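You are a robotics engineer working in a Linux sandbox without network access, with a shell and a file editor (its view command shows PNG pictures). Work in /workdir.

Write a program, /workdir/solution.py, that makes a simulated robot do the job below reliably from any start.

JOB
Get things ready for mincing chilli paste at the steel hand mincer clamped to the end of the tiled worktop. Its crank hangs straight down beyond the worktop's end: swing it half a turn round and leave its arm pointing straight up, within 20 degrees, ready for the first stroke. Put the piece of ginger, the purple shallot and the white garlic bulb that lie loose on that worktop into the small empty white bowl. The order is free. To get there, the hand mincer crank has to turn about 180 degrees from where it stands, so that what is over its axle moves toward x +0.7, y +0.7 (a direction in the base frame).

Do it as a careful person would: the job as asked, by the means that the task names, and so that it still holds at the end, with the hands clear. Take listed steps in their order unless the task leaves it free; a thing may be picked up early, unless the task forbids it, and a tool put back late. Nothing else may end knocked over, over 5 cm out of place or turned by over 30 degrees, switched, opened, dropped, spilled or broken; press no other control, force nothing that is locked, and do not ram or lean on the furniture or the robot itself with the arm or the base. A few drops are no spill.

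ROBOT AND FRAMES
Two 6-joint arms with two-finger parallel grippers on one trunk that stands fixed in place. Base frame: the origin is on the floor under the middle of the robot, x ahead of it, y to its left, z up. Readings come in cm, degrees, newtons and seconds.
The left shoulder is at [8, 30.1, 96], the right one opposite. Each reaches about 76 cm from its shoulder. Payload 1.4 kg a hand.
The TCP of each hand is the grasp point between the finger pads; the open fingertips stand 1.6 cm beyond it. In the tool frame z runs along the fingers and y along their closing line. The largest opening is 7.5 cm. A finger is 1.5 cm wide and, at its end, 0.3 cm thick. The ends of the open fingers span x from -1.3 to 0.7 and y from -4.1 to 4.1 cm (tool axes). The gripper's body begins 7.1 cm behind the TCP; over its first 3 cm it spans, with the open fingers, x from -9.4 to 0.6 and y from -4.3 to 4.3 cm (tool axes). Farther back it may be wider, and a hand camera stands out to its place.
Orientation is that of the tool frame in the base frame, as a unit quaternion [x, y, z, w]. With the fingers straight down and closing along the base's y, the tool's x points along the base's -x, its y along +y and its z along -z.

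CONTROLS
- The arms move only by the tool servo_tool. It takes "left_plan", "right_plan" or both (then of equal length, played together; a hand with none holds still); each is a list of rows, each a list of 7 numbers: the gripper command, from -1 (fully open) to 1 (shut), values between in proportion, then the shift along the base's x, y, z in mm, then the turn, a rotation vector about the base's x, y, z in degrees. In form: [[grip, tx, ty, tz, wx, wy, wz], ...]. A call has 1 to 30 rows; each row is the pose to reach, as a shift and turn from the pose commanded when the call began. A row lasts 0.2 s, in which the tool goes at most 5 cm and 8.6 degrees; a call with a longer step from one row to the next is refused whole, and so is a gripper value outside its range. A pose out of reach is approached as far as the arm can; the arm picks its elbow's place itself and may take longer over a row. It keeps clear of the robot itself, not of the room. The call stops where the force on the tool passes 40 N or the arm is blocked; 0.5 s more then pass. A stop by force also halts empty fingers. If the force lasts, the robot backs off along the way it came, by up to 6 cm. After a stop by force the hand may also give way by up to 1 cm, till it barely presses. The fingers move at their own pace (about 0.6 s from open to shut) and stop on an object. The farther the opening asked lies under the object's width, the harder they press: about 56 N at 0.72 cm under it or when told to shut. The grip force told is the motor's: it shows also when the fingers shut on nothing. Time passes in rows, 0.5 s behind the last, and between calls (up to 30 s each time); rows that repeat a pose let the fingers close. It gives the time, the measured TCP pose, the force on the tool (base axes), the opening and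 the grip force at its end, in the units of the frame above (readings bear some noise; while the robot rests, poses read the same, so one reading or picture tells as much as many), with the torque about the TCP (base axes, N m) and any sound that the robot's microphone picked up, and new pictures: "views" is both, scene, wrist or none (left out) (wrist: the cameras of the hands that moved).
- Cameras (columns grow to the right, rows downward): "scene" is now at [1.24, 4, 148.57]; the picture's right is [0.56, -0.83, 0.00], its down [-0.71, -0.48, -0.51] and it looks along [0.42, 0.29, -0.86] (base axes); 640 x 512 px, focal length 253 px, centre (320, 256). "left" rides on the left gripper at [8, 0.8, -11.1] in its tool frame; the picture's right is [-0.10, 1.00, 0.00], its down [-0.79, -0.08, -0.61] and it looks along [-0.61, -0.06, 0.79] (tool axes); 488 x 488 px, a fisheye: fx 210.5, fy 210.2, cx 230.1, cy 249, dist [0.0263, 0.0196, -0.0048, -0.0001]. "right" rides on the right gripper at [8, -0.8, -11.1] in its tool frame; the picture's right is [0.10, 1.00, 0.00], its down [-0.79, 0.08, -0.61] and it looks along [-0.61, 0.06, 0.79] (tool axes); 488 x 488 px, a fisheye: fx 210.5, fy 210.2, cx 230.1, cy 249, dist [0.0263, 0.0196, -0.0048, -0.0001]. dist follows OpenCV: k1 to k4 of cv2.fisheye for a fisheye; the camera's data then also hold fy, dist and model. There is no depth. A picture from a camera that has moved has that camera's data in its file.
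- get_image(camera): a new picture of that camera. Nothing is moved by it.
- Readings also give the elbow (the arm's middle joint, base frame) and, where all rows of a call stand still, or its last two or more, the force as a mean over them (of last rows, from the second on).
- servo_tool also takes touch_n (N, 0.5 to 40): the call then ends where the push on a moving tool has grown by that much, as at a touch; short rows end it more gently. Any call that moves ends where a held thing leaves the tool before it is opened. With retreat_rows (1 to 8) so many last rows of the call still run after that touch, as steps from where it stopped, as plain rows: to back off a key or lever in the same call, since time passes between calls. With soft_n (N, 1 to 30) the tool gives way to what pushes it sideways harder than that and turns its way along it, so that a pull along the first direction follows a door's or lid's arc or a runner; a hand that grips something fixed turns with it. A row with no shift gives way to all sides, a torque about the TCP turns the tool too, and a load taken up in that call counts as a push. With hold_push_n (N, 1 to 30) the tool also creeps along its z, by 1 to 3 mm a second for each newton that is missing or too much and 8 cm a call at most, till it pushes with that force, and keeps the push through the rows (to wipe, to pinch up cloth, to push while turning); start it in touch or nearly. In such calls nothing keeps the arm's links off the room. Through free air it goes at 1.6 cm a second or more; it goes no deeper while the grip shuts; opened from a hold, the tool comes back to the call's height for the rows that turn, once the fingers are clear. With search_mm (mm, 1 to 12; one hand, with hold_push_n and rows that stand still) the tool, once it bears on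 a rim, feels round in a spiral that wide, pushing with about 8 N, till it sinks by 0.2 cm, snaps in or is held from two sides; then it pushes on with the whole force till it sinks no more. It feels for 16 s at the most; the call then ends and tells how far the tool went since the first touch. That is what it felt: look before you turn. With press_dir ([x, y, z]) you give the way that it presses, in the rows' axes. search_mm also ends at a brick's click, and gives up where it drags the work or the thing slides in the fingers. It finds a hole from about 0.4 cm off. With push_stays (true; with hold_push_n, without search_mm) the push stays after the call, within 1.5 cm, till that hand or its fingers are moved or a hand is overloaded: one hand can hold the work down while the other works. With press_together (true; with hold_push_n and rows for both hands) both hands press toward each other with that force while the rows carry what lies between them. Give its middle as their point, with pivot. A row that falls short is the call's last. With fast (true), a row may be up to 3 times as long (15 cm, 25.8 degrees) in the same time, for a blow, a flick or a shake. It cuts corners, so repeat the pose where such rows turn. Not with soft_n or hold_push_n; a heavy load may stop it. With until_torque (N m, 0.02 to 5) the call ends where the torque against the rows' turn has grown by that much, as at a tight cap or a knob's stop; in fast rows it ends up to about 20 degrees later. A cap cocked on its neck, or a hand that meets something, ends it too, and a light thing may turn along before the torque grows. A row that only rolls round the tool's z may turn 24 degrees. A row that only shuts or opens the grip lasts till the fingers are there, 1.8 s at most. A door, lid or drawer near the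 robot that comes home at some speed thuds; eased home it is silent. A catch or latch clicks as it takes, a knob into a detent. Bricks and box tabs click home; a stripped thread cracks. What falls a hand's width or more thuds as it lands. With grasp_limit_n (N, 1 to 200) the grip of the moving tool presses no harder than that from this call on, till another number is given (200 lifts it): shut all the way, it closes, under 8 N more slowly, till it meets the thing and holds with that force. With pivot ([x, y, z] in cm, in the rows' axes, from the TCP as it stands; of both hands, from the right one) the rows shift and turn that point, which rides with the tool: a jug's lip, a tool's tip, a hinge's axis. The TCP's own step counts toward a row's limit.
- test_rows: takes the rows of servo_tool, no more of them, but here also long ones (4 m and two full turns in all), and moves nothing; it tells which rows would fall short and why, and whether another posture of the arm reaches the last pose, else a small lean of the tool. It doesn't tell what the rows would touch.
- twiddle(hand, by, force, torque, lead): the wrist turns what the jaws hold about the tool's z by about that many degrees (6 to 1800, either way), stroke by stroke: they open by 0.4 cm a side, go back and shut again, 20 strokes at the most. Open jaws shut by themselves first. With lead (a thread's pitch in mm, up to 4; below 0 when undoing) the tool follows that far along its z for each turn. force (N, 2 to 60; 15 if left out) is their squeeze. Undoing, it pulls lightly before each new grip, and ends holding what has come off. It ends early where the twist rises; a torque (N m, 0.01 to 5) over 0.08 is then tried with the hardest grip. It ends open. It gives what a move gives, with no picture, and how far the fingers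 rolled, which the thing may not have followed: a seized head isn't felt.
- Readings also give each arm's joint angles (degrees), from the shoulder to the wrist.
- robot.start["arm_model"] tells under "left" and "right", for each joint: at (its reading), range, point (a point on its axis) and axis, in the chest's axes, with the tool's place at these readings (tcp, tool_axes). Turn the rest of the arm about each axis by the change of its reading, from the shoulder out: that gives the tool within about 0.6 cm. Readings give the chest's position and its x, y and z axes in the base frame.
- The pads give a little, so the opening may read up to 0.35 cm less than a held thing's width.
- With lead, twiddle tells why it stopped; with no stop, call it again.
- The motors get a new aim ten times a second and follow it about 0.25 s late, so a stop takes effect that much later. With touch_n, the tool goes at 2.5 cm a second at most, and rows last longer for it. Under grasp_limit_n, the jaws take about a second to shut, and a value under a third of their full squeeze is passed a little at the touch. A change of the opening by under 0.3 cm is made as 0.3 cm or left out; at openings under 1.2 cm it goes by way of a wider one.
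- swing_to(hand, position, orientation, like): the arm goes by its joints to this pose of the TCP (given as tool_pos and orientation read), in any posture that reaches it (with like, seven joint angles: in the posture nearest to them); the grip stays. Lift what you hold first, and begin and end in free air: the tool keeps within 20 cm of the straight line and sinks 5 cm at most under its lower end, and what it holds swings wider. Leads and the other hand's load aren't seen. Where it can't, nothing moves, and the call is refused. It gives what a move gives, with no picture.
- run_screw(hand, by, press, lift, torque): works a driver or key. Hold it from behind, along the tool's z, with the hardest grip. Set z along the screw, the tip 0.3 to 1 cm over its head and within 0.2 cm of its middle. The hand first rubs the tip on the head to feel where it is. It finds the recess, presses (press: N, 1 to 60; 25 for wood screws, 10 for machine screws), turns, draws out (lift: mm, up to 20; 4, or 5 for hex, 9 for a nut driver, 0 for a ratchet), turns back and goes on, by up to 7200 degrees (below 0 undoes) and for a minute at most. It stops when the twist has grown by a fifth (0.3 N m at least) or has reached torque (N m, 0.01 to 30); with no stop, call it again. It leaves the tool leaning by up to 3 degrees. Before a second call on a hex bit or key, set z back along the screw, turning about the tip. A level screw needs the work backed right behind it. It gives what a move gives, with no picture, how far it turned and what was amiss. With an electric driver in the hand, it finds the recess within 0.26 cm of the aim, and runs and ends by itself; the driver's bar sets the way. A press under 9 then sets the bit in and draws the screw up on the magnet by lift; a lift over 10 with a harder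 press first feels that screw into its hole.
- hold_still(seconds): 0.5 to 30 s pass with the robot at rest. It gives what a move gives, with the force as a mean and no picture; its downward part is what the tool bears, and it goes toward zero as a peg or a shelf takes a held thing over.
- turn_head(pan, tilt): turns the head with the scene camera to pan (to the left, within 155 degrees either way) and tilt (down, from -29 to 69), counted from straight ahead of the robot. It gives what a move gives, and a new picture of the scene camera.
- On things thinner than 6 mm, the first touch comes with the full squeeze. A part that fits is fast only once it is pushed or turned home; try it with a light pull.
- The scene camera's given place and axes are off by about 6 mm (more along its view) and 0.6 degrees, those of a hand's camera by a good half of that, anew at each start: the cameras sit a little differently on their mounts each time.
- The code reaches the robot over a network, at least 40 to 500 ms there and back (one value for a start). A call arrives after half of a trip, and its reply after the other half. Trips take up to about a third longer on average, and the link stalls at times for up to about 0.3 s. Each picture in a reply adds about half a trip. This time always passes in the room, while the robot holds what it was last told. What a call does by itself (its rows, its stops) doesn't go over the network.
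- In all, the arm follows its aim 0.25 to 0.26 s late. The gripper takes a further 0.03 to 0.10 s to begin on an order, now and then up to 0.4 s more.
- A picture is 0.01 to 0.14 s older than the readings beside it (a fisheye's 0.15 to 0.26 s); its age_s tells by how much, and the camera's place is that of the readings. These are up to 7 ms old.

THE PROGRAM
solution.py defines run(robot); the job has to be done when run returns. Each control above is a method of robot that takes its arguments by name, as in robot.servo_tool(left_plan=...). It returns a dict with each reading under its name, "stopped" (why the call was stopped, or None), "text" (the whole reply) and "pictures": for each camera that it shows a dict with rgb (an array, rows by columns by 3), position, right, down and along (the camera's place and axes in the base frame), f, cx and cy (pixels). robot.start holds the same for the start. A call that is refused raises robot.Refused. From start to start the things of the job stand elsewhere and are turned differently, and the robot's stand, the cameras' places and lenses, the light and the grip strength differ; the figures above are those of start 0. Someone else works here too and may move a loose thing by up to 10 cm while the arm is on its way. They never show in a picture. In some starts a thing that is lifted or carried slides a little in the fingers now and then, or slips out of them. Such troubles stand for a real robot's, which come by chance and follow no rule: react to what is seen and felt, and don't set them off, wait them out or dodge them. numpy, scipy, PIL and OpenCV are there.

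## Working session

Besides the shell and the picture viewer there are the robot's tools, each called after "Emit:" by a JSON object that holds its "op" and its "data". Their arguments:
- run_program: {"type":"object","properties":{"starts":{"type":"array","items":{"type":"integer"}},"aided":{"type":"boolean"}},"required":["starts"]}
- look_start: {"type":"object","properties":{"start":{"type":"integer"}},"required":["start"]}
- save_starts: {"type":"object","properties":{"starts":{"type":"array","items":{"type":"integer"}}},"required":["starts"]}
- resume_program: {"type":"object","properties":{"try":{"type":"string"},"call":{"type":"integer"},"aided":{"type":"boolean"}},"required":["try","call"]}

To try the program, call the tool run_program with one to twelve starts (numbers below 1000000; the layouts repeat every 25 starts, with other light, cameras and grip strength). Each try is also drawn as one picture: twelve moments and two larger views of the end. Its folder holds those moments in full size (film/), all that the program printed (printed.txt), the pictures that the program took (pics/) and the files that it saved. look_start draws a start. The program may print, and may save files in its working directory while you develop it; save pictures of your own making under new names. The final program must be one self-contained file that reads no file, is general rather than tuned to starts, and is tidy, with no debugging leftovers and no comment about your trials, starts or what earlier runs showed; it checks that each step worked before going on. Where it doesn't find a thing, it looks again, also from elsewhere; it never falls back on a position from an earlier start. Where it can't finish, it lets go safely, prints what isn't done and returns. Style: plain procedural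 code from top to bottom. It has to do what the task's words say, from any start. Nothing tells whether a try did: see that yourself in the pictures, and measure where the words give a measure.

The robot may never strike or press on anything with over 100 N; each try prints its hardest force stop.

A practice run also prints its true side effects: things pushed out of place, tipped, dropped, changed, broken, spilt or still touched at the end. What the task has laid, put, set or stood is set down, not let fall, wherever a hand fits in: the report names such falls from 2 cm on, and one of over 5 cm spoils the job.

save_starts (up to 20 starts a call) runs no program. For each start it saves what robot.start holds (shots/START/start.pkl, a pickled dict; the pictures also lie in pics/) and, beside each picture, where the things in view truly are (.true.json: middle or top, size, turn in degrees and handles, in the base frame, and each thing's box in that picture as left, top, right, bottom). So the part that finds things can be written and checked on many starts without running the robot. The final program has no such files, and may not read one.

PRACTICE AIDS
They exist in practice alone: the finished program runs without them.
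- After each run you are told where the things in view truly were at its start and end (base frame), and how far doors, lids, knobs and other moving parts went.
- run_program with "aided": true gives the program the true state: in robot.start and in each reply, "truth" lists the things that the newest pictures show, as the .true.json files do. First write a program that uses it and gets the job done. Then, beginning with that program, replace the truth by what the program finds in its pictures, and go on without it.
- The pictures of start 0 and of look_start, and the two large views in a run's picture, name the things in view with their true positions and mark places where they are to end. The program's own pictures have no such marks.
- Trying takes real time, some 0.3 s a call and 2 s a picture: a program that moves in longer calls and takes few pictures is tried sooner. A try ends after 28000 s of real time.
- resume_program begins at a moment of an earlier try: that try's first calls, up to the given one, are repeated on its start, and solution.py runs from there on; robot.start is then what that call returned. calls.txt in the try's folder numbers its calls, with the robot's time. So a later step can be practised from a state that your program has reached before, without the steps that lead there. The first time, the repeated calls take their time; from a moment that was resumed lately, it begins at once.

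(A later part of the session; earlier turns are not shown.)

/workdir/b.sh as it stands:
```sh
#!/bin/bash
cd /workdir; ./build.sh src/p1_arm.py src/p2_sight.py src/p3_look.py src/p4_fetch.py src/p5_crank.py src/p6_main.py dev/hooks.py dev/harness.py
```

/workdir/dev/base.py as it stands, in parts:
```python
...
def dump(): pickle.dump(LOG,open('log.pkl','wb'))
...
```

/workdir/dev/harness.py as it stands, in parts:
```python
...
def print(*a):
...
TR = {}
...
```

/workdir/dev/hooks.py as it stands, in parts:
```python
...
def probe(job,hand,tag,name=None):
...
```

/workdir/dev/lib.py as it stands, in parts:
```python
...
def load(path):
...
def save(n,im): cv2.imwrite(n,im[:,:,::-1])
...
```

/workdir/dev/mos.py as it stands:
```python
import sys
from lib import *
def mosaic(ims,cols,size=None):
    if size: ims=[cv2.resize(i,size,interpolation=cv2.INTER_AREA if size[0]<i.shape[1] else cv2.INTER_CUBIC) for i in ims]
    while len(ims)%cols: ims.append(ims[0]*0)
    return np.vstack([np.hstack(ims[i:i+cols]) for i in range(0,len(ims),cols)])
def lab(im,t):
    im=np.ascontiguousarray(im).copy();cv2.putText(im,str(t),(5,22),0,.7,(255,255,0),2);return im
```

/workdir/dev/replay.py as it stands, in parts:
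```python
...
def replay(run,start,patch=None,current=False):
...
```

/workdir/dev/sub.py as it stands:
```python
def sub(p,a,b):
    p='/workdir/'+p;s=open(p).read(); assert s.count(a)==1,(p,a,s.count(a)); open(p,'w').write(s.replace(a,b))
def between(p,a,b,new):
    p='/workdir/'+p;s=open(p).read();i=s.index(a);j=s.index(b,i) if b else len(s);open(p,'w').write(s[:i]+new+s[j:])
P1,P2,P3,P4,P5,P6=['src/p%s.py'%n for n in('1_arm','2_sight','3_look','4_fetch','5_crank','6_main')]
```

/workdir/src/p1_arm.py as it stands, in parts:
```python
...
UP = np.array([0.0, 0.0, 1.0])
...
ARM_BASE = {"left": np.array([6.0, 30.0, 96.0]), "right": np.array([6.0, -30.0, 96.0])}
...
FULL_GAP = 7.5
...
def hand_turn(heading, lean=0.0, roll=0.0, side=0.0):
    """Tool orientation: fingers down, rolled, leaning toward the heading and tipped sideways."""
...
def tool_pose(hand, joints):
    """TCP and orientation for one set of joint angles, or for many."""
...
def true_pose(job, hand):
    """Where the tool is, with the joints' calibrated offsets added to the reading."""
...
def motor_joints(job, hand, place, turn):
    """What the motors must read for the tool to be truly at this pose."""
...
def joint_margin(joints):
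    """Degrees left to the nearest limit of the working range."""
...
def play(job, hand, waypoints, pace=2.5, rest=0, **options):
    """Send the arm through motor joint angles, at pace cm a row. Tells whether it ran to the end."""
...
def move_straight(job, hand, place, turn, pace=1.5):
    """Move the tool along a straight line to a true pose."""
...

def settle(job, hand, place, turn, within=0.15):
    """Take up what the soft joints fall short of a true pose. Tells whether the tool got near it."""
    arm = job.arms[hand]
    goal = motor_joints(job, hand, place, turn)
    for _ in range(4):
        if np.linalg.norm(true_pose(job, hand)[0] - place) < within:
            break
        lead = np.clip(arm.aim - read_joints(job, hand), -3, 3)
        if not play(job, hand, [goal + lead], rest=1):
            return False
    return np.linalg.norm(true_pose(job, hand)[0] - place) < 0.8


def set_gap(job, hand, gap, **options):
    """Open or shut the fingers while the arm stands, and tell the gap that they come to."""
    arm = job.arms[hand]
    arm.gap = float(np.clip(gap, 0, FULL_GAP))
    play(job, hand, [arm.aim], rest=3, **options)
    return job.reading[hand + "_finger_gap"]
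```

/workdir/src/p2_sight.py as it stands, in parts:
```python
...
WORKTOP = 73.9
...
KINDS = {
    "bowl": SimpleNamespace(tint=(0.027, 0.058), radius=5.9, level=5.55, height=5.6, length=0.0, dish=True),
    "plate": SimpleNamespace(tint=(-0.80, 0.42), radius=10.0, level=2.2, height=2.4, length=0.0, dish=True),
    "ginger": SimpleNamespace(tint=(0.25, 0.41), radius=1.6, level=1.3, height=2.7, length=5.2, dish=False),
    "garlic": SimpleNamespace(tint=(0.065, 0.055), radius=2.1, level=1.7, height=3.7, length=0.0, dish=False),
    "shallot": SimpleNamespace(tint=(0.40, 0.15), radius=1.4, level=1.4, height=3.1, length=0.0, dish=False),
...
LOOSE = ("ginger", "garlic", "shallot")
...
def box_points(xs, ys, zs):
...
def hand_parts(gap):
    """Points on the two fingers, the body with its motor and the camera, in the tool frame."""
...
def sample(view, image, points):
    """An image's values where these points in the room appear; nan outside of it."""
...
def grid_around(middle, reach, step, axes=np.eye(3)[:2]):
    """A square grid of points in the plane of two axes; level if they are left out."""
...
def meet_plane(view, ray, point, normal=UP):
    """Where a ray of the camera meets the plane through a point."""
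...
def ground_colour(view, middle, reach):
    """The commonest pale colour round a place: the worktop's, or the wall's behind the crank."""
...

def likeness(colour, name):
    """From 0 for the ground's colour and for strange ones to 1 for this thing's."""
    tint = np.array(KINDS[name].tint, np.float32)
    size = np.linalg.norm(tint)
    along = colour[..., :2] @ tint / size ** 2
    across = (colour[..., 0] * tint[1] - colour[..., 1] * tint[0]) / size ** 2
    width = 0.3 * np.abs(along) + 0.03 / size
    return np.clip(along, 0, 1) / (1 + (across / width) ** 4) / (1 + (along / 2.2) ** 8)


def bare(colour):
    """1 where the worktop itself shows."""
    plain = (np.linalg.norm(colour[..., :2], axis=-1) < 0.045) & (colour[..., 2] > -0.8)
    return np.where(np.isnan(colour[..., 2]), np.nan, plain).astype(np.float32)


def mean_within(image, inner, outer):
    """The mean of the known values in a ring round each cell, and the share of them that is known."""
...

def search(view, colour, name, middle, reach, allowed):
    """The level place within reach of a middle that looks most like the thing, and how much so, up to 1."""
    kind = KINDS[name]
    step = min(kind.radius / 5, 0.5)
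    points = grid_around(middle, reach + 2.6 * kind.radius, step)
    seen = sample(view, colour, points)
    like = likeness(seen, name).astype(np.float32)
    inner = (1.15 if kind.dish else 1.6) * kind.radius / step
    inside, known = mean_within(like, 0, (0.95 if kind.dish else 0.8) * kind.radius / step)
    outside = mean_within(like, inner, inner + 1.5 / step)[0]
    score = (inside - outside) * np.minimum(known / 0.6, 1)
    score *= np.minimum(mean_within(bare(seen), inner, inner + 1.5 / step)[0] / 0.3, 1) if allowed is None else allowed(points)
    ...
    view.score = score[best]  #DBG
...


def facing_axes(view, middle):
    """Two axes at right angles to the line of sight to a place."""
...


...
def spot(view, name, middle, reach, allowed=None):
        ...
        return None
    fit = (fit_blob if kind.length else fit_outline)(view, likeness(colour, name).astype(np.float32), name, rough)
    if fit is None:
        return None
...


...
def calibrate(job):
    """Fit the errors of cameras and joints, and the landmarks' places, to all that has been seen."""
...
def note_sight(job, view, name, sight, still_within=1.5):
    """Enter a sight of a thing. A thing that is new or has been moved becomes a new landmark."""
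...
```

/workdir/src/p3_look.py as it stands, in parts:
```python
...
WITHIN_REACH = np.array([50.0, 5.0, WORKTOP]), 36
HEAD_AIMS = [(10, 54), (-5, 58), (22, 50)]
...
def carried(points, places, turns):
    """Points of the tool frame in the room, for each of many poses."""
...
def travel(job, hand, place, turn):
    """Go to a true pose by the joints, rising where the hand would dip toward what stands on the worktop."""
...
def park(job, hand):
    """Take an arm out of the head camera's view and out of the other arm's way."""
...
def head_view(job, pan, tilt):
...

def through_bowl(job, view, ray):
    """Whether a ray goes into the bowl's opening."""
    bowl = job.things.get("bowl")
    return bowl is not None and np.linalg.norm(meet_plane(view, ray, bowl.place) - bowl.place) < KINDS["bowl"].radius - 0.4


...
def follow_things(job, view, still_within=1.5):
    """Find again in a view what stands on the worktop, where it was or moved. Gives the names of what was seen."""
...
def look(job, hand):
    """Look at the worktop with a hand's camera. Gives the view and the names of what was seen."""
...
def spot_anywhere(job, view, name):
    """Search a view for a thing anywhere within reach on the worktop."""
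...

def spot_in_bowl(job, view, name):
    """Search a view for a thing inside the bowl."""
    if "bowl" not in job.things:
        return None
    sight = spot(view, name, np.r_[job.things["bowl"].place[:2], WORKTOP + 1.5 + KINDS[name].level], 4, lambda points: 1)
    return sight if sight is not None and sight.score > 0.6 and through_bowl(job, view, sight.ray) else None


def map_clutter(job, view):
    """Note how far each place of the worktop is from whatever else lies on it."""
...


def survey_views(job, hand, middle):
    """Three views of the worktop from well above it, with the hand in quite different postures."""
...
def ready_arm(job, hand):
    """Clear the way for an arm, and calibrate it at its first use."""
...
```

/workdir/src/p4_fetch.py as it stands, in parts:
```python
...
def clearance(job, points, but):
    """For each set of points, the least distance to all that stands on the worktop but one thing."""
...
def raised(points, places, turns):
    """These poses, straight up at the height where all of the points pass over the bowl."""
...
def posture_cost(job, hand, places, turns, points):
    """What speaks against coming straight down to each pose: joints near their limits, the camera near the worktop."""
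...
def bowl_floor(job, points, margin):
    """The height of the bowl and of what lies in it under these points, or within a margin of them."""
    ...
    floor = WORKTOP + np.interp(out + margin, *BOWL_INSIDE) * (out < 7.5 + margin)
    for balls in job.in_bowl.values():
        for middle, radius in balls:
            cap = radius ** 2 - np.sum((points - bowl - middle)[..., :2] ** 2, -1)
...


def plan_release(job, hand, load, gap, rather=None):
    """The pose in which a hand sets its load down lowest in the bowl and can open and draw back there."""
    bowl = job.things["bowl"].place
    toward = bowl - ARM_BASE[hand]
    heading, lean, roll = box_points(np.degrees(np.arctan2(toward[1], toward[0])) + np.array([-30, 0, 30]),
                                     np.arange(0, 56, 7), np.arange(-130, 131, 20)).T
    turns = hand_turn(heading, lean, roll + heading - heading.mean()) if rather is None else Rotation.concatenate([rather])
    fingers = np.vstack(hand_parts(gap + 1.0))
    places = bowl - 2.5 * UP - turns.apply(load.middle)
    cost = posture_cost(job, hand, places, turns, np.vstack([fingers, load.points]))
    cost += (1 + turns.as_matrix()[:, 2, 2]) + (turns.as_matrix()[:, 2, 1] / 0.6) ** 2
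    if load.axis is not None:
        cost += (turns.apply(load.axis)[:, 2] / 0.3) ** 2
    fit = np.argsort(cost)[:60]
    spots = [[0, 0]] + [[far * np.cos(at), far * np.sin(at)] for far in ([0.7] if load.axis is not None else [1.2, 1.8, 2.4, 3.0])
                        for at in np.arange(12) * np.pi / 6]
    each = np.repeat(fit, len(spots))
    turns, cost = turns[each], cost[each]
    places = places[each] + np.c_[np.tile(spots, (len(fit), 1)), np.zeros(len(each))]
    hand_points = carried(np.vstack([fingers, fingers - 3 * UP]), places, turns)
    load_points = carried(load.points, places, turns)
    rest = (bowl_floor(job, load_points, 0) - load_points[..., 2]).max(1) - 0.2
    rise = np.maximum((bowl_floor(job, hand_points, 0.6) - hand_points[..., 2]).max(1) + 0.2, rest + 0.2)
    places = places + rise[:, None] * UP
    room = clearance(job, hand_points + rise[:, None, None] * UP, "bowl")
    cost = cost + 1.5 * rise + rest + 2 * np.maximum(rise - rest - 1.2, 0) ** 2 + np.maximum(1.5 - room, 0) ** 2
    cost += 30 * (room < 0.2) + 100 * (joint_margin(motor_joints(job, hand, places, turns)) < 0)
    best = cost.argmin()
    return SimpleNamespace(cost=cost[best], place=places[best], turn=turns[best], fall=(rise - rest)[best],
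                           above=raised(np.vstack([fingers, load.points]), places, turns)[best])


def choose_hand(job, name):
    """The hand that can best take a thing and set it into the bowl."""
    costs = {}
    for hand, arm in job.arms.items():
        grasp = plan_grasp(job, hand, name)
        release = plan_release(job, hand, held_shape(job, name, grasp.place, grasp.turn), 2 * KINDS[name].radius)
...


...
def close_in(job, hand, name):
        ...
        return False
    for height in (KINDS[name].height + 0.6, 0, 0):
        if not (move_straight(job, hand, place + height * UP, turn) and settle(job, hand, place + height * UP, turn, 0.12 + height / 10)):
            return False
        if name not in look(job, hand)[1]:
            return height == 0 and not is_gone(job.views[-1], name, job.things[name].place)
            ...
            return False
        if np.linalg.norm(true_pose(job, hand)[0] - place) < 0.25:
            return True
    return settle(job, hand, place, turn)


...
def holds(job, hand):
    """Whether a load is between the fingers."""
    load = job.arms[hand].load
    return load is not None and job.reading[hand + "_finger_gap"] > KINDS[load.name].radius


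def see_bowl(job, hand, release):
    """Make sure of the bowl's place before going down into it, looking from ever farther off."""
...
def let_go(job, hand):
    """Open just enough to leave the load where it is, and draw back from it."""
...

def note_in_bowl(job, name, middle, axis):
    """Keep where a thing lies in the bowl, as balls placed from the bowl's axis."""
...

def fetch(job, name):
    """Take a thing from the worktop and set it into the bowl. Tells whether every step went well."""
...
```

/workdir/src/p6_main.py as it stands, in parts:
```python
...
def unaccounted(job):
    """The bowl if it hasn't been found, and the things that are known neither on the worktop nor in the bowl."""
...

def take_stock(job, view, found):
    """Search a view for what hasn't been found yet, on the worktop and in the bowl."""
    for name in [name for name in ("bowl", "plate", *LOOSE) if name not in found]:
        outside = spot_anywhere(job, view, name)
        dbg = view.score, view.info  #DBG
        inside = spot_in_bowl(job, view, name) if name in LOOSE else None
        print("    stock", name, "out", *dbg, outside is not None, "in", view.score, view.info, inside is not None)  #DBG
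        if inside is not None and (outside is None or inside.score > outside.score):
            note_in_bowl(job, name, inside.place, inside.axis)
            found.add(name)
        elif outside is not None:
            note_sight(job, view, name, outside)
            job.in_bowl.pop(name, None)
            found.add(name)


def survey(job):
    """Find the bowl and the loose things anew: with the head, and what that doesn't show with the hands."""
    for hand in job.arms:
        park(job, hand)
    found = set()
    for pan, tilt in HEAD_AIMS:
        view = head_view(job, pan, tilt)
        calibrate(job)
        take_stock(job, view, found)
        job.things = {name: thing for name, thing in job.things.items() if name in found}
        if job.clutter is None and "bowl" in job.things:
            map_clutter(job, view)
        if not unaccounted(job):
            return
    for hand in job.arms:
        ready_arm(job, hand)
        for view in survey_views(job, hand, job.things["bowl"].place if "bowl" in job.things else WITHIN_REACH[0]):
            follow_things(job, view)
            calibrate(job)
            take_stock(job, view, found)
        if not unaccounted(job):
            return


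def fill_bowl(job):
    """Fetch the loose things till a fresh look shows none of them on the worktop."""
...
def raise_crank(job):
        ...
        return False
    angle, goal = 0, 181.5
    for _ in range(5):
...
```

View /tmp/a.png

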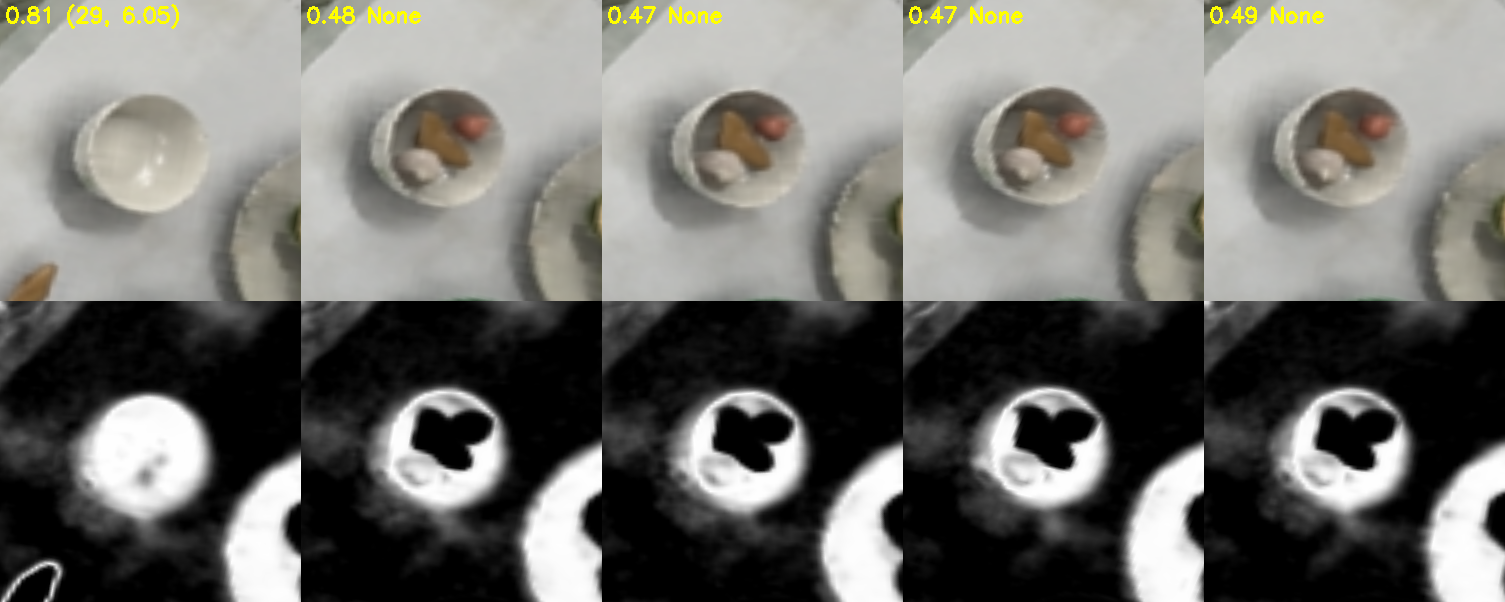

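```bash
cd /workdir/dev; mkdir -p /tmp/sp; cat > mkset.py <<'E'
from replay import *
import io,contextlib,copy
for a in sys.argv[1:]:
    run,s=a.split(':');rec=[];V={}
    def patch(G):
        sp=G['spot']
        def spot(view,name,middle,reach,allowed=None):
            r=sp(view,name,middle,reach,allowed);k=id(view)
            if k not in V: V[k]=dict(lens=view.lens,nan=np.packbits(np.isnan(view.colour[...,0])),camera=view.camera,TR=dict(G['TR']),i=G['FAKE'].i,view=view)
            rec.append(dict(v=k,name=name,middle=middle,reach=reach,mode='free' if allowed is None else 'grip' if name=='grip' else 'in',place=view.place,turn=view.turn))
            return r
        G['spot']=spot
    with contextlib.redirect_stdout(io.StringIO()): replay(run,int(s),patch)
    for v in V.values(): del v['view']
    pickle.dump((V,rec),open('/tmp/sp/%s_%s.pkl'%(run,s),'wb'));print(a,len(V),len(rec))
E
(python3 mkset.py 017:0 017:6 018:1 018:2 018:3 018:4 018:5 018:7 > /tmp/m1.txt 2>&1 &) ; python3 mkset.py 020:8 020:9 020:10 020:11 020:12 020:13 020:14 | tr '\n' ' '; sleep 20; cat /tmp/m1.txt | tr '\n' ' '
```

```text
020:8 30 148 020:9 32 125 020:10 50 221 020:11 27 121 020:12 19 117 020:13 14 94 020:14 35 166 017:0 26 114 017:6 30 141 018:1 26 114 018:2 30 132 018:3 25 112 018:4 53 259 018:5 28 135 018:7 36 150 
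```

```bash
cd /workdir/dev; python3 - <<'E'
from sub import *
sub(P2,'''    return np.clip(along, 0, 1) / (1 + (across / width) ** 4) / (1 + (along / 2.2) ** 8)
''','''    like = np.clip(along, 0, 1) / (1 + (across / width) ** 4) / (1 + (along / 2.2) ** 8)
    # What lies in a dish tells nothing about the dish.
    return np.where(KINDS[name].dish & (colour[..., 0] > 0.11), np.nan, like).astype(np.float32)
''')
sub(P2,"likeness(seen, name).astype(np.float32)","likeness(seen, name)")
sub(P2,"likeness(colour, name).astype(np.float32)","likeness(colour, name)")
E
cat > ev.py <<'E'
import sys,glob,pickle,collections
from multiprocessing import Pool
exec(open('../src/p1_arm.py').read()+open('../src/p2_sight.py').read())
cv2.setNumThreads(1)
TN={'bowl':'sauce bowl','plate':'plastic dish','grip':'hand mincer crank'}
def mkview(v):
    rgb=v['lens']['rgb'];red,green,blue=np.moveaxis(np.log(rgb.astype(np.float32)+6),-1,0)
    c=cv2.GaussianBlur(np.dstack([red-green,green-blue,green]),(0,0),0.7)
    c[np.unpackbits(v['nan'])[:green.size].reshape(green.shape)>0]=np.nan
    return SimpleNamespace(camera=v['camera'],lens=v['lens'],colour=c)
def one(f):
    V,rec=pickle.load(open(f,'rb'));out=[];W={}
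    for n,r in enumerate(rec):
        if r['name'] not in NAMES: continue
        v=V[r['v']]
        if r['v'] not in W: W={r['v']:mkview(v)}
        w=W[r['v']];w.place,w.turn=r['place'],r['turn'];name=r['name']
        sg=spot(w,name,r['middle'],r['reach'],None if r['mode']=='free' else lambda p:1)
        t=v['TR'].get(TN.get(name,name));miss=np.nan
        if sg is not None and t:
            T=np.array(t['handles'][0] if name=='grip' else t['centre'])
            if KINDS[name].dish: T[2]=WORKTOP+KINDS[name].level
            miss=np.linalg.norm(np.cross(T-w.place,w.turn.apply(sg.ray)))
        out.append(dict(f=f,n=n,i=v['i'],name=name,mode=r['mode'],cam='scene' if w.camera=='scene' else 'hand',reach=r['reach'],ok=sg is not None,miss=miss,score=w.score,info=w.info))
    return out
NAMES=sys.argv[1].split(',')
if __name__=='__main__':
    with Pool(2) as P: O=sum(P.map(one,sorted(glob.glob('/tmp/sp/*.pkl'))),[])
    pickle.dump(O,open('/tmp/O.pkl','wb'));G=collections.defaultdict(list)
    for o in O: G[o['name'],o['mode'],o['cam']].append(o)
    for k in sorted(G):
        g=[o['score'] for o in G[k] if o['ok'] and o['miss']<2.8];b=[o for o in G[k] if o['ok'] and not o['miss']<2.8];m=[o['score'] or 0 for o in G[k] if not o['ok']]
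        print(*k,'good',len(g),np.percentile(g,[0,5,25,50]).round(2) if g else '','none',len(m),'(>.6: %d)'%sum(x>.6 for x in m),'BAD',[(o['f'][8:-4],o['i'],round(float(o['score']),2),round(float(o['miss']),1)) for o in b][:7],len(b))
E
time python3 ev.py bowl,plate,ginger,garlic,shallot,grip
```

```text
bowl free hand good 280 [0.41 0.58 0.72 0.8 ] none 144 (>.6: 23) BAD [] 0
bowl free scene good 54 [0.68 0.73 0.73 0.78] none 0 (>.6: 0) BAD [] 0
garlic free hand good 254 [0.69 0.78 0.92 0.94] none 40 (>.6: 2) BAD [] 0
garlic free scene good 30 [0.65 0.68 0.89 0.94] none 3 (>.6: 1) BAD [('020_10', 146, 0.72, 7.5), ('020_10', 161, 0.7, 7.6), ('020_10', 176, 0.7, 7.6), ('020_10', 191, 0.7, 7.6), ('020_10', 206, 0.71, 7.6)] 5
garlic in hand good 22 [0.41 0.44 0.59 0.65] none 3 (>.6: 1) BAD [('018_2', 123, 0.6, 7.4)] 1
garlic in scene good 15 [0.64 0.66 0.68 0.69] none 24 (>.6: 1) BAD [('018_4', 85, 0.51, 15.3)] 1
ginger free hand good 129 [0.67 0.79 0.83 0.87] none 18 (>.6: 16) BAD [] 0
ginger free scene good 19 [0.47 0.48 0.83 0.86] none 22 (>.6: 0) BAD [] 0
ginger in hand good 41 [0.47 0.59 0.65 0.69] none 0 (>.6: 0) BAD [] 0
ginger in scene good 22 [0.56 0.57 0.65 0.68] none 20 (>.6: 4) BAD [] 0
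grip grip hand good 32 [0.6  0.62 0.64 0.65] none 10 (>.6: 9) BAD [] 0
grip grip scene good 22 [0.56 0.57 0.58 0.6 ] none 4 (>.6: 0) BAD [] 0
plate free hand good 167 [0.5  0.71 0.79 0.82] none 249 (>.6: 54) BAD [] 0
plate free scene good 27 [0.77 0.79 0.79 0.8 ] none 0 (>.6: 0) BAD [('017_0', 3, 0.8, nan), ('017_6', 2, 0.83, nan), ('018_1', 3, 0.8, nan), ('018_2', 3, 0.82, nan), ('018_4', 3, 0.81, nan), ('018_7', 3, 0.78, nan), ('020_10', 3, 0.79, nan)] 13
shallot free hand good 321 [0.78 0.89 0.95 0.96] none 60 (>.6: 3) BAD [] 0
shallot free scene good 43 [0.73 0.76 0.79 0.85] none 0 (>.6: 0) BAD [] 0
shallot in hand good 12 [0.48 0.63 0.81 0.86] none 1 (>.6: 0) BAD [] 0
shallot in scene good 13 [0.54 0.68 0.82 0.86] none 28 (>.6: 0) BAD [] 0
real	1m3.273s
user	1m53.488s
sys	0m0.574s
```

```bash
cd /workdir/dev; cat > ev2.py <<'E'
import sys;sys.argv=['','garlic']
from ev import *
from mos import mosaic,lab,save
O=pickle.load(open('/tmp/O.pkl','rb'));ims=[]
sel=[o for o in O if o['name']=='garlic' and o['mode']=='in' and o['cam']=='hand' and (o['score']<0.62 or not o['ok'])][:8]+[o for o in O if o['name']=='garlic' and o['mode']=='free' and o['miss']>3][:1]
for o in sel:
    V,rec=pickle.load(open(o['f'],'rb'));r=rec[o['n']];v=V[r['v']];w=mkview(v);w.place,w.turn=r['place'],r['turn']
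    B=np.r_[v['TR']['sauce bowl']['centre'][:2],78];P=grid_around(B,10,0.1)
    col=w.colour-ground_colour(w,B,13);c=sample(w,col,P)
    a=np.nan_to_num(sample(w,w.lens['rgb'].astype(np.float32),P)).astype(np.uint8)
    sg=spot(w,'garlic',r['middle'],r['reach'],None if r['mode']=='free' else lambda p:1)
    if sg: q=(meet_plane(w,sg.ray,B)-B)*10+100;cv2.circle(a,(int(q[0]),int(q[1])),4,(255,0,0),1)
    g=lambda x:np.dstack([np.clip(np.nan_to_num(x)*255,0,255)]*3).astype(np.uint8)
    ims.append(np.vstack([lab(a,'%.2f %d'%(o['score'],o['ok'])),g(likeness(c,'garlic')),g(c[...,0]/0.15),g((c[...,0]-0.6*c[...,1])/0.08+0.2)]))
save('/tmp/a.png',np.hstack(ims))
E
python3 ev2.py
```

```text
(no output)
```

View /tmp/a.png

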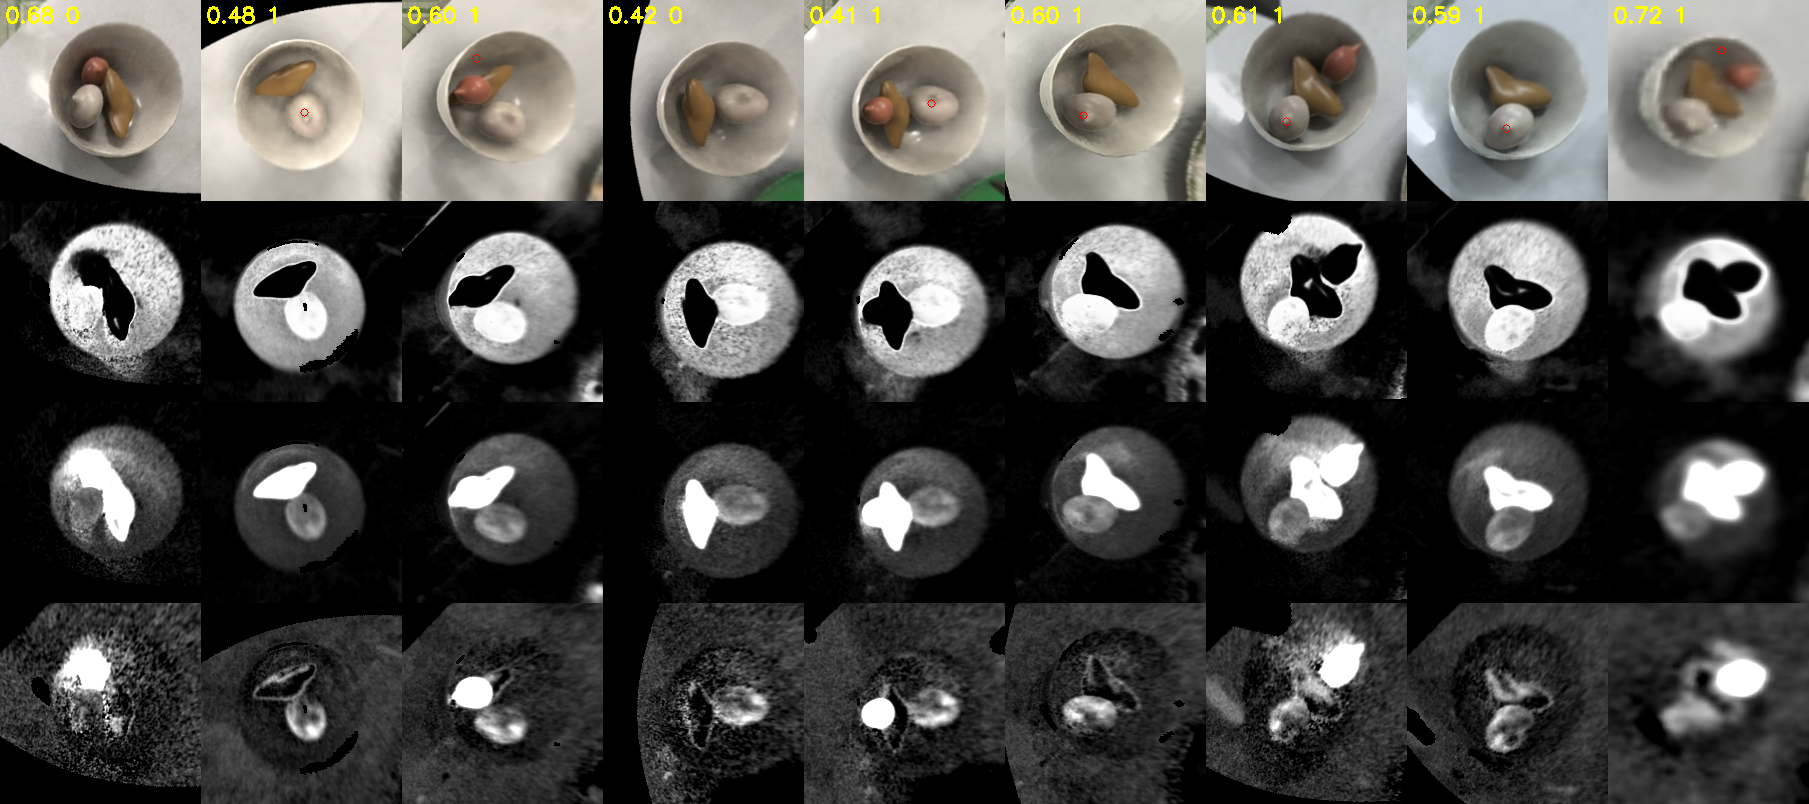

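```bash
cd /workdir/dev; python3 - <<'E'
from sub import *
between(P2,'def likeness','def bare','''def likeness(colour, tint):
    """From 0 for the ground's colour and for strange ones to 1 for this tint."""
    tint = np.array(tint, np.float32)
    size = np.linalg.norm(tint)
    along = colour[..., :2] @ tint / size ** 2
    across = (colour[..., 0] * tint[1] - colour[..., 1] * tint[0]) / size ** 2
    width = 0.3 * np.abs(along) + 0.03 / size
    return np.clip(along, 0, 1) / (1 + (across / width) ** 4) / (1 + (along / 2.2) ** 8)


''')
between(P2,'def search','def facing_axes','''def search(view, colour, like, name, middle, reach, allowed):
    """The level place within reach of a middle that looks most like the thing, and how much so, up to 1."""
    kind = KINDS[name]
    step = min(kind.radius / 5, 0.5)
    points = grid_around(middle, reach + 2.6 * kind.radius, step)
    seen = sample(view, like, points)
    inner = (1.15 if kind.dish else 1.6) * kind.radius / step
    inside, known = mean_within(seen, 0, (0.95 if kind.dish else 0.8) * kind.radius / step)
    score = (inside - mean_within(seen, inner, inner + 1.5 / step)[0]) * np.minimum(known / 0.6, 1)
    if allowed is None:
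        score *= np.minimum(mean_within(bare(sample(view, colour, points)), inner, inner + 1.5 / step)[0] / 0.3, 1)
    else:
        score *= allowed(points)
    score[np.linalg.norm(points - middle, axis=2) > reach] = 0
    best = np.unravel_index(score.argmax(), score.shape)
    view.score = score[best]  #DBG
    return points[best], score[best]


''')
between(P2,'def spot(','    if fit is None','''def spot(view, name, middle, reach, allowed=None, bowl=None):
    """Look for a thing near a place, on the bare worktop unless a test of places or a bowl round it is given.

    Gives its ray, the ray's doubt in degrees, its place, its axis and its score, or None.
    """
    kind = KINDS[name]
    view.score = view.info = None  #DBG
    if bowl is None:
        ground, tint = ground_colour(view, middle, max(reach, 10) + 1.5 * kind.radius), kind.tint
    else:
        ground, tint = ground_colour(view, bowl, 4), np.subtract(kind.tint, KINDS["bowl"].tint)
    if ground is None:
        return None
    colour = view.colour - ground
    like = likeness(colour, tint)
    if kind.dish:
        like[colour[..., 0] > 0.11] = np.nan  # what lies in a dish tells nothing about the dish
    rough, score = search(view, colour, like, name, middle, reach, allowed)
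    if score < (0.55 if kind.dish else 0.4):
        return None
    fit = (fit_blob if kind.length else fit_outline)(view, like, name, rough)
''')
sub('dev/ev.py',"None if r['mode']=='free' else lambda p:1)","None if r['mode']=='free' else lambda p:1,np.r_[r['middle'][:2],79.45] if r['mode']=='in' else None)")
E
time python3 ev.py bowl,ginger,garlic,shallot,grip
```

```text
bowl free hand good 269 [0.55 0.65 0.74 0.8 ] none 155 (>.6: 21) BAD [] 0
bowl free scene good 54 [0.69 0.74 0.75 0.8 ] none 0 (>.6: 0) BAD [] 0
garlic free hand good 254 [0.69 0.78 0.92 0.94] none 40 (>.6: 2) BAD [] 0
garlic free scene good 30 [0.64 0.67 0.88 0.94] none 3 (>.6: 1) BAD [('020_10', 146, 0.71, 7.5), ('020_10', 161, 0.69, 7.6), ('020_10', 176, 0.69, 7.6), ('020_10', 191, 0.69, 7.6), ('020_10', 206, 0.7, 7.6)] 5
garlic in hand good 26 [0.46 0.48 0.63 0.75] none 0 (>.6: 0) BAD [] 0
garlic in scene good 15 [0.41 0.47 0.64 0.76] none 25 (>.6: 1) BAD [] 0
ginger free hand good 129 [0.67 0.79 0.83 0.86] none 18 (>.6: 16) BAD [] 0
ginger free scene good 19 [0.47 0.48 0.83 0.85] none 22 (>.6: 0) BAD [] 0
ginger in hand good 40 [0.53 0.66 0.74 0.81] none 1 (>.6: 1) BAD [] 0
ginger in scene good 22 [0.62 0.64 0.73 0.77] none 20 (>.6: 4) BAD [] 0
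grip grip hand good 32 [0.59 0.62 0.63 0.65] none 10 (>.6: 9) BAD [] 0
grip grip scene good 22 [0.56 0.56 0.58 0.6 ] none 4 (>.6: 0) BAD [] 0
shallot free hand good 321 [0.78 0.89 0.95 0.96] none 60 (>.6: 3) BAD [] 0
shallot free scene good 43 [0.73 0.75 0.79 0.85] none 0 (>.6: 0) BAD [] 0
shallot in hand good 12 [0.47 0.61 0.82 0.87] none 1 (>.6: 0) BAD [] 0
shallot in scene good 11 [0.79 0.79 0.82 0.85] none 30 (>.6: 1) BAD [] 0
real	0m53.531s
user	1m36.829s
sys	0m0.479s
```

```bash
cd /workdir/dev; python3 - <<'E'
from sub import *
between(P1,'def settle','def set_gap','''def settle(job, hand, place, turn, within=0.2, most=1.5):
    """Take up what the soft joints fall short of a true pose, aiming at most so far past it. Tells whether it is near."""
    arm = job.arms[hand]
    for _ in range(4):
        miss = place - true_pose(job, hand)[0]
        if np.linalg.norm(miss) < within:
            break
        lead = np.clip(tool_pose(hand, arm.aim + arm.offsets)[0] + 0.8 * miss - place, -most, most)
        if not play(job, hand, [motor_joints(job, hand, place + lead, turn)], pace=0.4):
            return False
    return np.linalg.norm(true_pose(job, hand)[0] - place) < 0.9


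''')
sub(P3,'''def through_bowl(job, view, ray):
    """Whether a ray goes into the bowl's opening."""
    bowl = job.things.get("bowl")
    return bowl is not None and np.linalg.norm(meet_plane(view, ray, bowl.place) - bowl.place) < KINDS["bowl"].radius - 0.4
''','''def through_bowl(job, view, ray, margin=0.2):
    """Whether a ray goes into the bowl's opening, made wider by a margin."""
    bowl = job.things.get("bowl")
    return bowl is not None and np.linalg.norm(meet_plane(view, ray, bowl.place) - bowl.place) < KINDS["bowl"].radius + margin
''')
between(P3,'def spot_in_bowl','def map_clutter','''def spot_in_bowl(job, view, name):
    """Search a view for a thing inside the bowl."""
    bowl = job.things["bowl"].place
    sight = spot(view, name, np.r_[bowl[:2], WORKTOP + 1.5 + KINDS[name].level], 4.5, lambda points: 1, bowl)
    return sight if sight is not None and through_bowl(job, view, sight.ray, -0.4) else None


''')
between(P4,'def plan_release','def choose_hand','''def plan_release(job, hand, load, gap, rather=None):
    """The pose in which a hand sets its load down lowest in the bowl and can open and draw back there."""
    bowl = job.things["bowl"].place
    toward = bowl - ARM_BASE[hand]
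    heading, lean, roll = box_points(np.degrees(np.arctan2(toward[1], toward[0])) + np.array([-30, 0, 30]),
                                     np.arange(0, 64, 7), np.arange(-130, 131, 20)).T
    turns = hand_turn(heading, lean, roll + heading - heading.mean())
    if rather is not None:
        turns = Rotation.concatenate([turns, rather])
    fingers = np.vstack(hand_parts(gap + 1.0))
    places = bowl - 2.5 * UP - turns.apply(load.middle)
    cost = posture_cost(job, hand, places, turns, np.vstack([fingers, load.points]))
    cost += (1 + turns.as_matrix()[:, 2, 2]) + (turns.as_matrix()[:, 2, 1] / 0.6) ** 2
    if load.axis is not None:
        cost += (turns.apply(load.axis)[:, 2] / 0.3) ** 2
    if rather is not None:
        cost += 2 * np.sqrt((turns * rather.inv()).magnitude())
    fit = np.argsort(cost)[:60]
    rings = [0.7] if load.axis is not None else [1.2, 1.8, 2.4, 3.0]
    spots = [[0, 0, 0]] + [[far * np.cos(at), far * np.sin(at), 0] for far in rings for at in np.arange(12) * np.pi / 6]
    each = np.repeat(fit, len(spots))
    places, turns, cost = places[each] + np.tile(spots, (len(fit), 1)), turns[each], cost[each]
    hand_points = carried(np.vstack([fingers, fingers - 3 * UP]), places, turns)
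    load_points = carried(load.points, places, turns)
    rest = (bowl_floor(job, load_points, 0) - load_points[..., 2]).max(1) - 0.2
    rise = np.maximum((bowl_floor(job, hand_points, 0.6) - hand_points[..., 2]).max(1), rest) + 0.2
    places = places + rise[:, None] * UP
    above = raised(np.vstack([fingers, load.points]), places, turns)
    room = clearance(job, hand_points + rise[:, None, None] * UP, "bowl")
    margin = np.minimum(*[joint_margin(motor_joints(job, hand, at, turns)) for at in (places, above)])
    cost += rise + 1.7 * rest + 2 * np.maximum(rise - rest - 1.6, 0) ** 2 + np.maximum(1.5 - room, 0) ** 2
    cost += 30 * (room < 0.2) + np.maximum(3 - margin, 0) + 100 * (margin < 0)
    best = cost.argmin()
    return SimpleNamespace(cost=cost[best], place=places[best], turn=turns[best], above=above[best], fall=(rise - rest)[best])


''')
sub(P4,'''    for height in (KINDS[name].height + 0.6, 0, 0):
        if not (move_straight(job, hand, place + height * UP, turn) and settle(job, hand, place + height * UP, turn, 0.12 + height / 10)):
            return False
''','''    for height in (KINDS[name].height, 0):
        if not move_straight(job, hand, place + height * UP, turn) or not (height or settle(job, hand, place, turn)):
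            return False
''')
sub(P4,'''        if np.linalg.norm(true_pose(job, hand)[0] - place) < 0.25:
            return True
    return settle(job, hand, place, turn)
''','''    return settle(job, hand, place, turn, within=0.3)
''')
sub(P4,'''    return load is not None and job.reading[hand + "_finger_gap"] > KINDS[load.name].radius
''','''    if load is None or "left the tool" in job.reading["text"]:
        return False
    return job.reading[hand + "_finger_gap"] > KINDS[load.name].radius and job.reading[hand + "_grasp_force"] > 3
''')
between(P4,'def note_in_bowl','def fetch','''def note_in_bowl(job, name, middle, axis, seen):
    """Keep where a thing lies in the bowl, as balls placed from the bowl's axis, and whether it was seen there."""
    kind = KINDS[name]
    middle = middle - job.things["bowl"].place * [1, 1, 0]
    stations = [(-0.55, 0.55), (-0.28, 0.72), (0, 0.85), (0.28, 0.72), (0.55, 0.55)] if kind.length else [(0, 0.85)]
    balls = [(middle if axis is None else middle + at * kind.length * axis, size * kind.radius) for at, size in stations]
    job.in_bowl[name] = SimpleNamespace(balls=balls, seen=seen)
    job.things.pop(name, None)


def check_bowl(job, hand, release):
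    """Look from over the bowl at where its contents have come to lie."""
    job.arms[hand].gap = FULL_GAP
    travel(job, hand, release.above + release.turn.apply([-3.0, 0, -3.0]), release.turn)
    view = look(job, hand)[0]
    for name in list(job.in_bowl):
        sight = spot_in_bowl(job, view, name)
        print("    bowl", name, view.score, view.info, None if sight is None else (sight.place - job.things["bowl"].place))  #DBG
        if sight is not None:
            note_in_bowl(job, name, sight.place, sight.axis, seen=True)


def set_into_bowl(job, hand):
    """Carry the load over the bowl, lower it in and let go. Tells whether it was let go there."""
    load, gap = job.arms[hand].load, job.reading[hand + "_finger_gap"]
    release = plan_release(job, hand, load, gap)
    for _ in range(4):
        if release.cost > 60 or not see_bowl(job, hand, release):
            return False
        before, release = release, plan_release(job, hand, load, gap, release.turn)
        if np.linalg.norm(release.place - before.place) < 4 and (release.turn * before.turn.inv()).magnitude() < 0.4:
            break
    print("  release %.1f fall %.1f" % (release.cost, release.fall), release.place + release.turn.apply(load.middle) - job.things["bowl"].place)  #DBG
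    if release.cost > 60 or not travel(job, hand, release.above, release.turn):
        return False
    if move_straight(job, hand, release.place, release.turn, pace=1.0):
        settle(job, hand, release.place, release.turn, within=0.35, most=1.0)
    if not holds(job, hand) or np.linalg.norm(true_pose(job, hand)[0] - release.place) > 1.8:
        return False
    probe(job, hand, "down")  #DBG
    let_go(job, hand)
    middle = release.place + release.turn.apply(load.middle) - release.fall * UP
    note_in_bowl(job, load.name, middle, None if load.axis is None else release.turn.apply(load.axis), seen=False)
    check_bowl(job, hand, release)
    probe(job, hand, "after", load.name)  #DBG
    return True


''')
sub(P4,'''    for balls in job.in_bowl.values():
        for middle, radius in balls:''','''    for content in job.in_bowl.values():
        for middle, radius in content.balls:''')
between(P6,'def take_stock','def fill_bowl','''def take_stock(job, view, found):
    """Search a view for what hasn't been found yet: the dishes first, then the things on the worktop and in the bowl."""
    for name in [name for name in ("bowl", "plate", *LOOSE) if name not in found]:
        if name in LOOSE and "bowl" not in found:
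            return
        outside = spot_anywhere(job, view, name)
        dbg = view.score, view.info  #DBG
        inside = spot_in_bowl(job, view, name) if name in LOOSE else None
        print("    stock", name, "out", *dbg, outside is not None, "in", view.score, view.info, inside is not None)  #DBG
        if inside is not None and (outside is None or inside.score > outside.score + 0.1):
            note_in_bowl(job, name, inside.place, inside.axis, seen=True)
            found.add(name)
        elif outside is not None:
            note_sight(job, view, name, outside)
            job.in_bowl.pop(name, None)
            found.add(name)


def survey(job):
    """Find the bowl and the loose things anew: with the head, and what that doesn't show with the hands."""
    for hand in job.arms:
        park(job, hand)
    found = {name for name, content in job.in_bowl.items() if content.seen}
    for pan, tilt in HEAD_AIMS:
        view = head_view(job, pan, tilt)
        calibrate(job)
        take_stock(job, view, found)
        job.things = {name: thing for name, thing in job.things.items() if name in found}
        if job.clutter is None and not unaccounted(job):
            map_clutter(job, view)
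        if not unaccounted(job):
            return
    for hand in job.arms:
        ready_arm(job, hand)
        for view in survey_views(job, hand, job.things["bowl"].place if "bowl" in job.things else WITHIN_REACH[0]):
            follow_things(job, view)
            calibrate(job)
            take_stock(job, view, found)
        if not unaccounted(job):
            return


''')
sub(P6,"angle, goal = 0, 181.5","angle, goal = 0, 182")
E
cd ..; ./b.sh; cat > dev/summ.py <<'E'
"""summ.py run [starts]: events and end state from the truth in the logs"""
import sys,glob,pickle,re,numpy as np
np.set_printoptions(suppress=True,linewidth=200,precision=1)
run=sys.argv[1]
for d in sorted(glob.glob('/workdir/runs/%s_start*'%run),key=lambda d:int(d.split('start')[1])):
    s=int(d.split('start')[1])
    if sys.argv[2:] and str(s) not in sys.argv[2:]: continue
    L=pickle.load(open(d+'/log.pkl','rb'));ev=[];last={};heldsince={}
    shut=False
    for i,e in enumerate(L):
        if e['kw'].get('grasp_limit_n',0)>10: shut=True
        for t in e['r'].get('truth') or []:
            n=t['name']
            if n not in('ginger','garlic','shallot','sauce bowl'): continue
            c=np.array(t['centre'])
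            if n in last and np.linalg.norm((c-last[n])[:2])>1.5 and c[2]<76.9 and last[n][2]<76.9 and (n=='sauce bowl' or np.linalg.norm((c-last['sauce bowl'])[:2])>5): ev.append('%s moved %s@%d'%(n,(c-last[n])[:2],i))
            last[n]=c
    T=L[-1]['TR'];B=np.array(T['sauce bowl']['centre']);txt=open(d+'/dbg.txt').read()
    B0=[e['TR']['sauce bowl'] for e in L if 'sauce bowl' in e['TR']][0]
    fin=' '.join('%s r%.1f z%.1f'%(n[:2],np.linalg.norm((T[n]['centre']-B)[:2]),T[n]['centre'][2]-73.9) for n in('ginger','garlic','shallot'))
    down=[float(x.split()[-1]) for x in re.findall(r'down \w+ from bowl \[([^\]]*)\]',txt)]
    print(s,fin,'down',down,'bowl %.1f %d'%(np.linalg.norm(B-B0['centre']),(T['sauce bowl']['yaw']-B0['yaw']+180)%360-180),'crank',re.findall(r'^crank (\S+) seen (\S+) true (\S+)',txt,re.M),'fails',txt.count('FETCH'),'caught',txt.count('CAUGHT'),'unseen',len(re.findall(r'bowl \w+ .* None$',txt,re.M)),*ev)
E
python3 dev/summ.py 018; python3 dev/summ.py 020
```

```text
1322 solution.py
1 gi r1.9 z2.8 ga r2.5 z3.4 sh r2.9 z3.0 down [4.0, 5.7, 5.3] bowl 0.6 10 crank [('181.4', '181', '179.2')] fails 0 caught 0 unseen 0
2 gi r1.1 z2.8 ga r2.7 z3.5 sh r3.6 z5.1 down [2.9, 5.4, 5.7] bowl 0.6 -4 crank [('180.9', '174', '175.3')] fails 0 caught 0 unseen 1
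3 gi r1.8 z2.8 ga r2.6 z3.4 sh r3.1 z2.9 down [4.6, 6.2, 6.1] bowl 0.9 4 crank [('180.6', '182', '181.8')] fails 0 caught 0 unseen 0
4 gi r2.0 z2.8 ga r2.5 z3.4 sh r3.0 z3.0 down [4.1, 5.4, 5.7] bowl 0.9 2 crank [('181.1', '178', '178.1')] fails 6 caught 0 unseen 0
5 gi r0.9 z2.8 ga r2.8 z3.6 sh r3.5 z4.2 down [3.1, 5.5, 5.3] bowl 0.2 -2 crank [('181.3', '178', '177.9')] fails 0 caught 0 unseen 2
7 gi r1.9 z2.8 ga r2.2 z3.4 sh r3.3 z3.0 down [4.9, 3.9, 5.3] bowl 0.0 0 crank [('0', '-3', '-3.9'), ('182.4', '187', '182.7')] fails 0 caught 0 unseen 0
7 gi r2.2 z3.0 ga r2.0 z3.3 sh r3.0 z2.9 down [5.5, 4.1, 4.4] bowl 0.3 -6 crank [('181.6', '181', '178.9')] fails 7 caught 0 unseen 2
8 gi r2.0 z3.0 ga r2.2 z3.4 sh r3.0 z2.9 down [4.5, 4.0, 4.8] bowl 0.2 -6 crank [('181.6', '180', '177.4')] fails 0 caught 0 unseen 2
9 gi r1.9 z2.8 ga r2.6 z3.4 sh r2.9 z2.8 down [3.8, 4.6, 5.9] bowl 0.3 8 crank [('180.1', '172', '179.0')] fails 0 caught 0 unseen 0
10 gi r1.4 z3.0 ga r2.6 z3.4 sh r4.0 z4.9 down [6.2, 6.0, 6.2] bowl 0.2 3 crank [('181.2', '180', '179.6')] fails 7 caught 0 unseen 1
11 gi r2.0 z2.8 ga r2.6 z3.4 sh r2.0 z2.8 down [4.1, 4.6, 5.4] bowl 1.3 -8 crank [('181.3', '181', '180.8')] fails 0 caught 0 unseen 3
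12 gi r1.9 z2.8 ga r2.6 z3.5 sh r2.1 z2.9 down [5.0, 6.1, 5.7] bowl 0.1 -2 crank [('181.6', '175', '176.6')] fails 1 caught 0 unseen 1
13 gi r1.1 z2.8 ga r2.7 z3.6 sh r2.7 z2.8 down [5.3, 5.0, 5.2] bowl 0.3 -4 crank [('180.9', '181', '180.4')] fails 0 caught 0 unseen 0
14 gi r0.9 z3.0 ga r2.7 z3.6 sh r3.7 z4.1 down [4.8, 6.2, 5.0] bowl 0.7 4 crank [('181.4', '179', '179.5')] fails 1 caught 0 unseen 4
```

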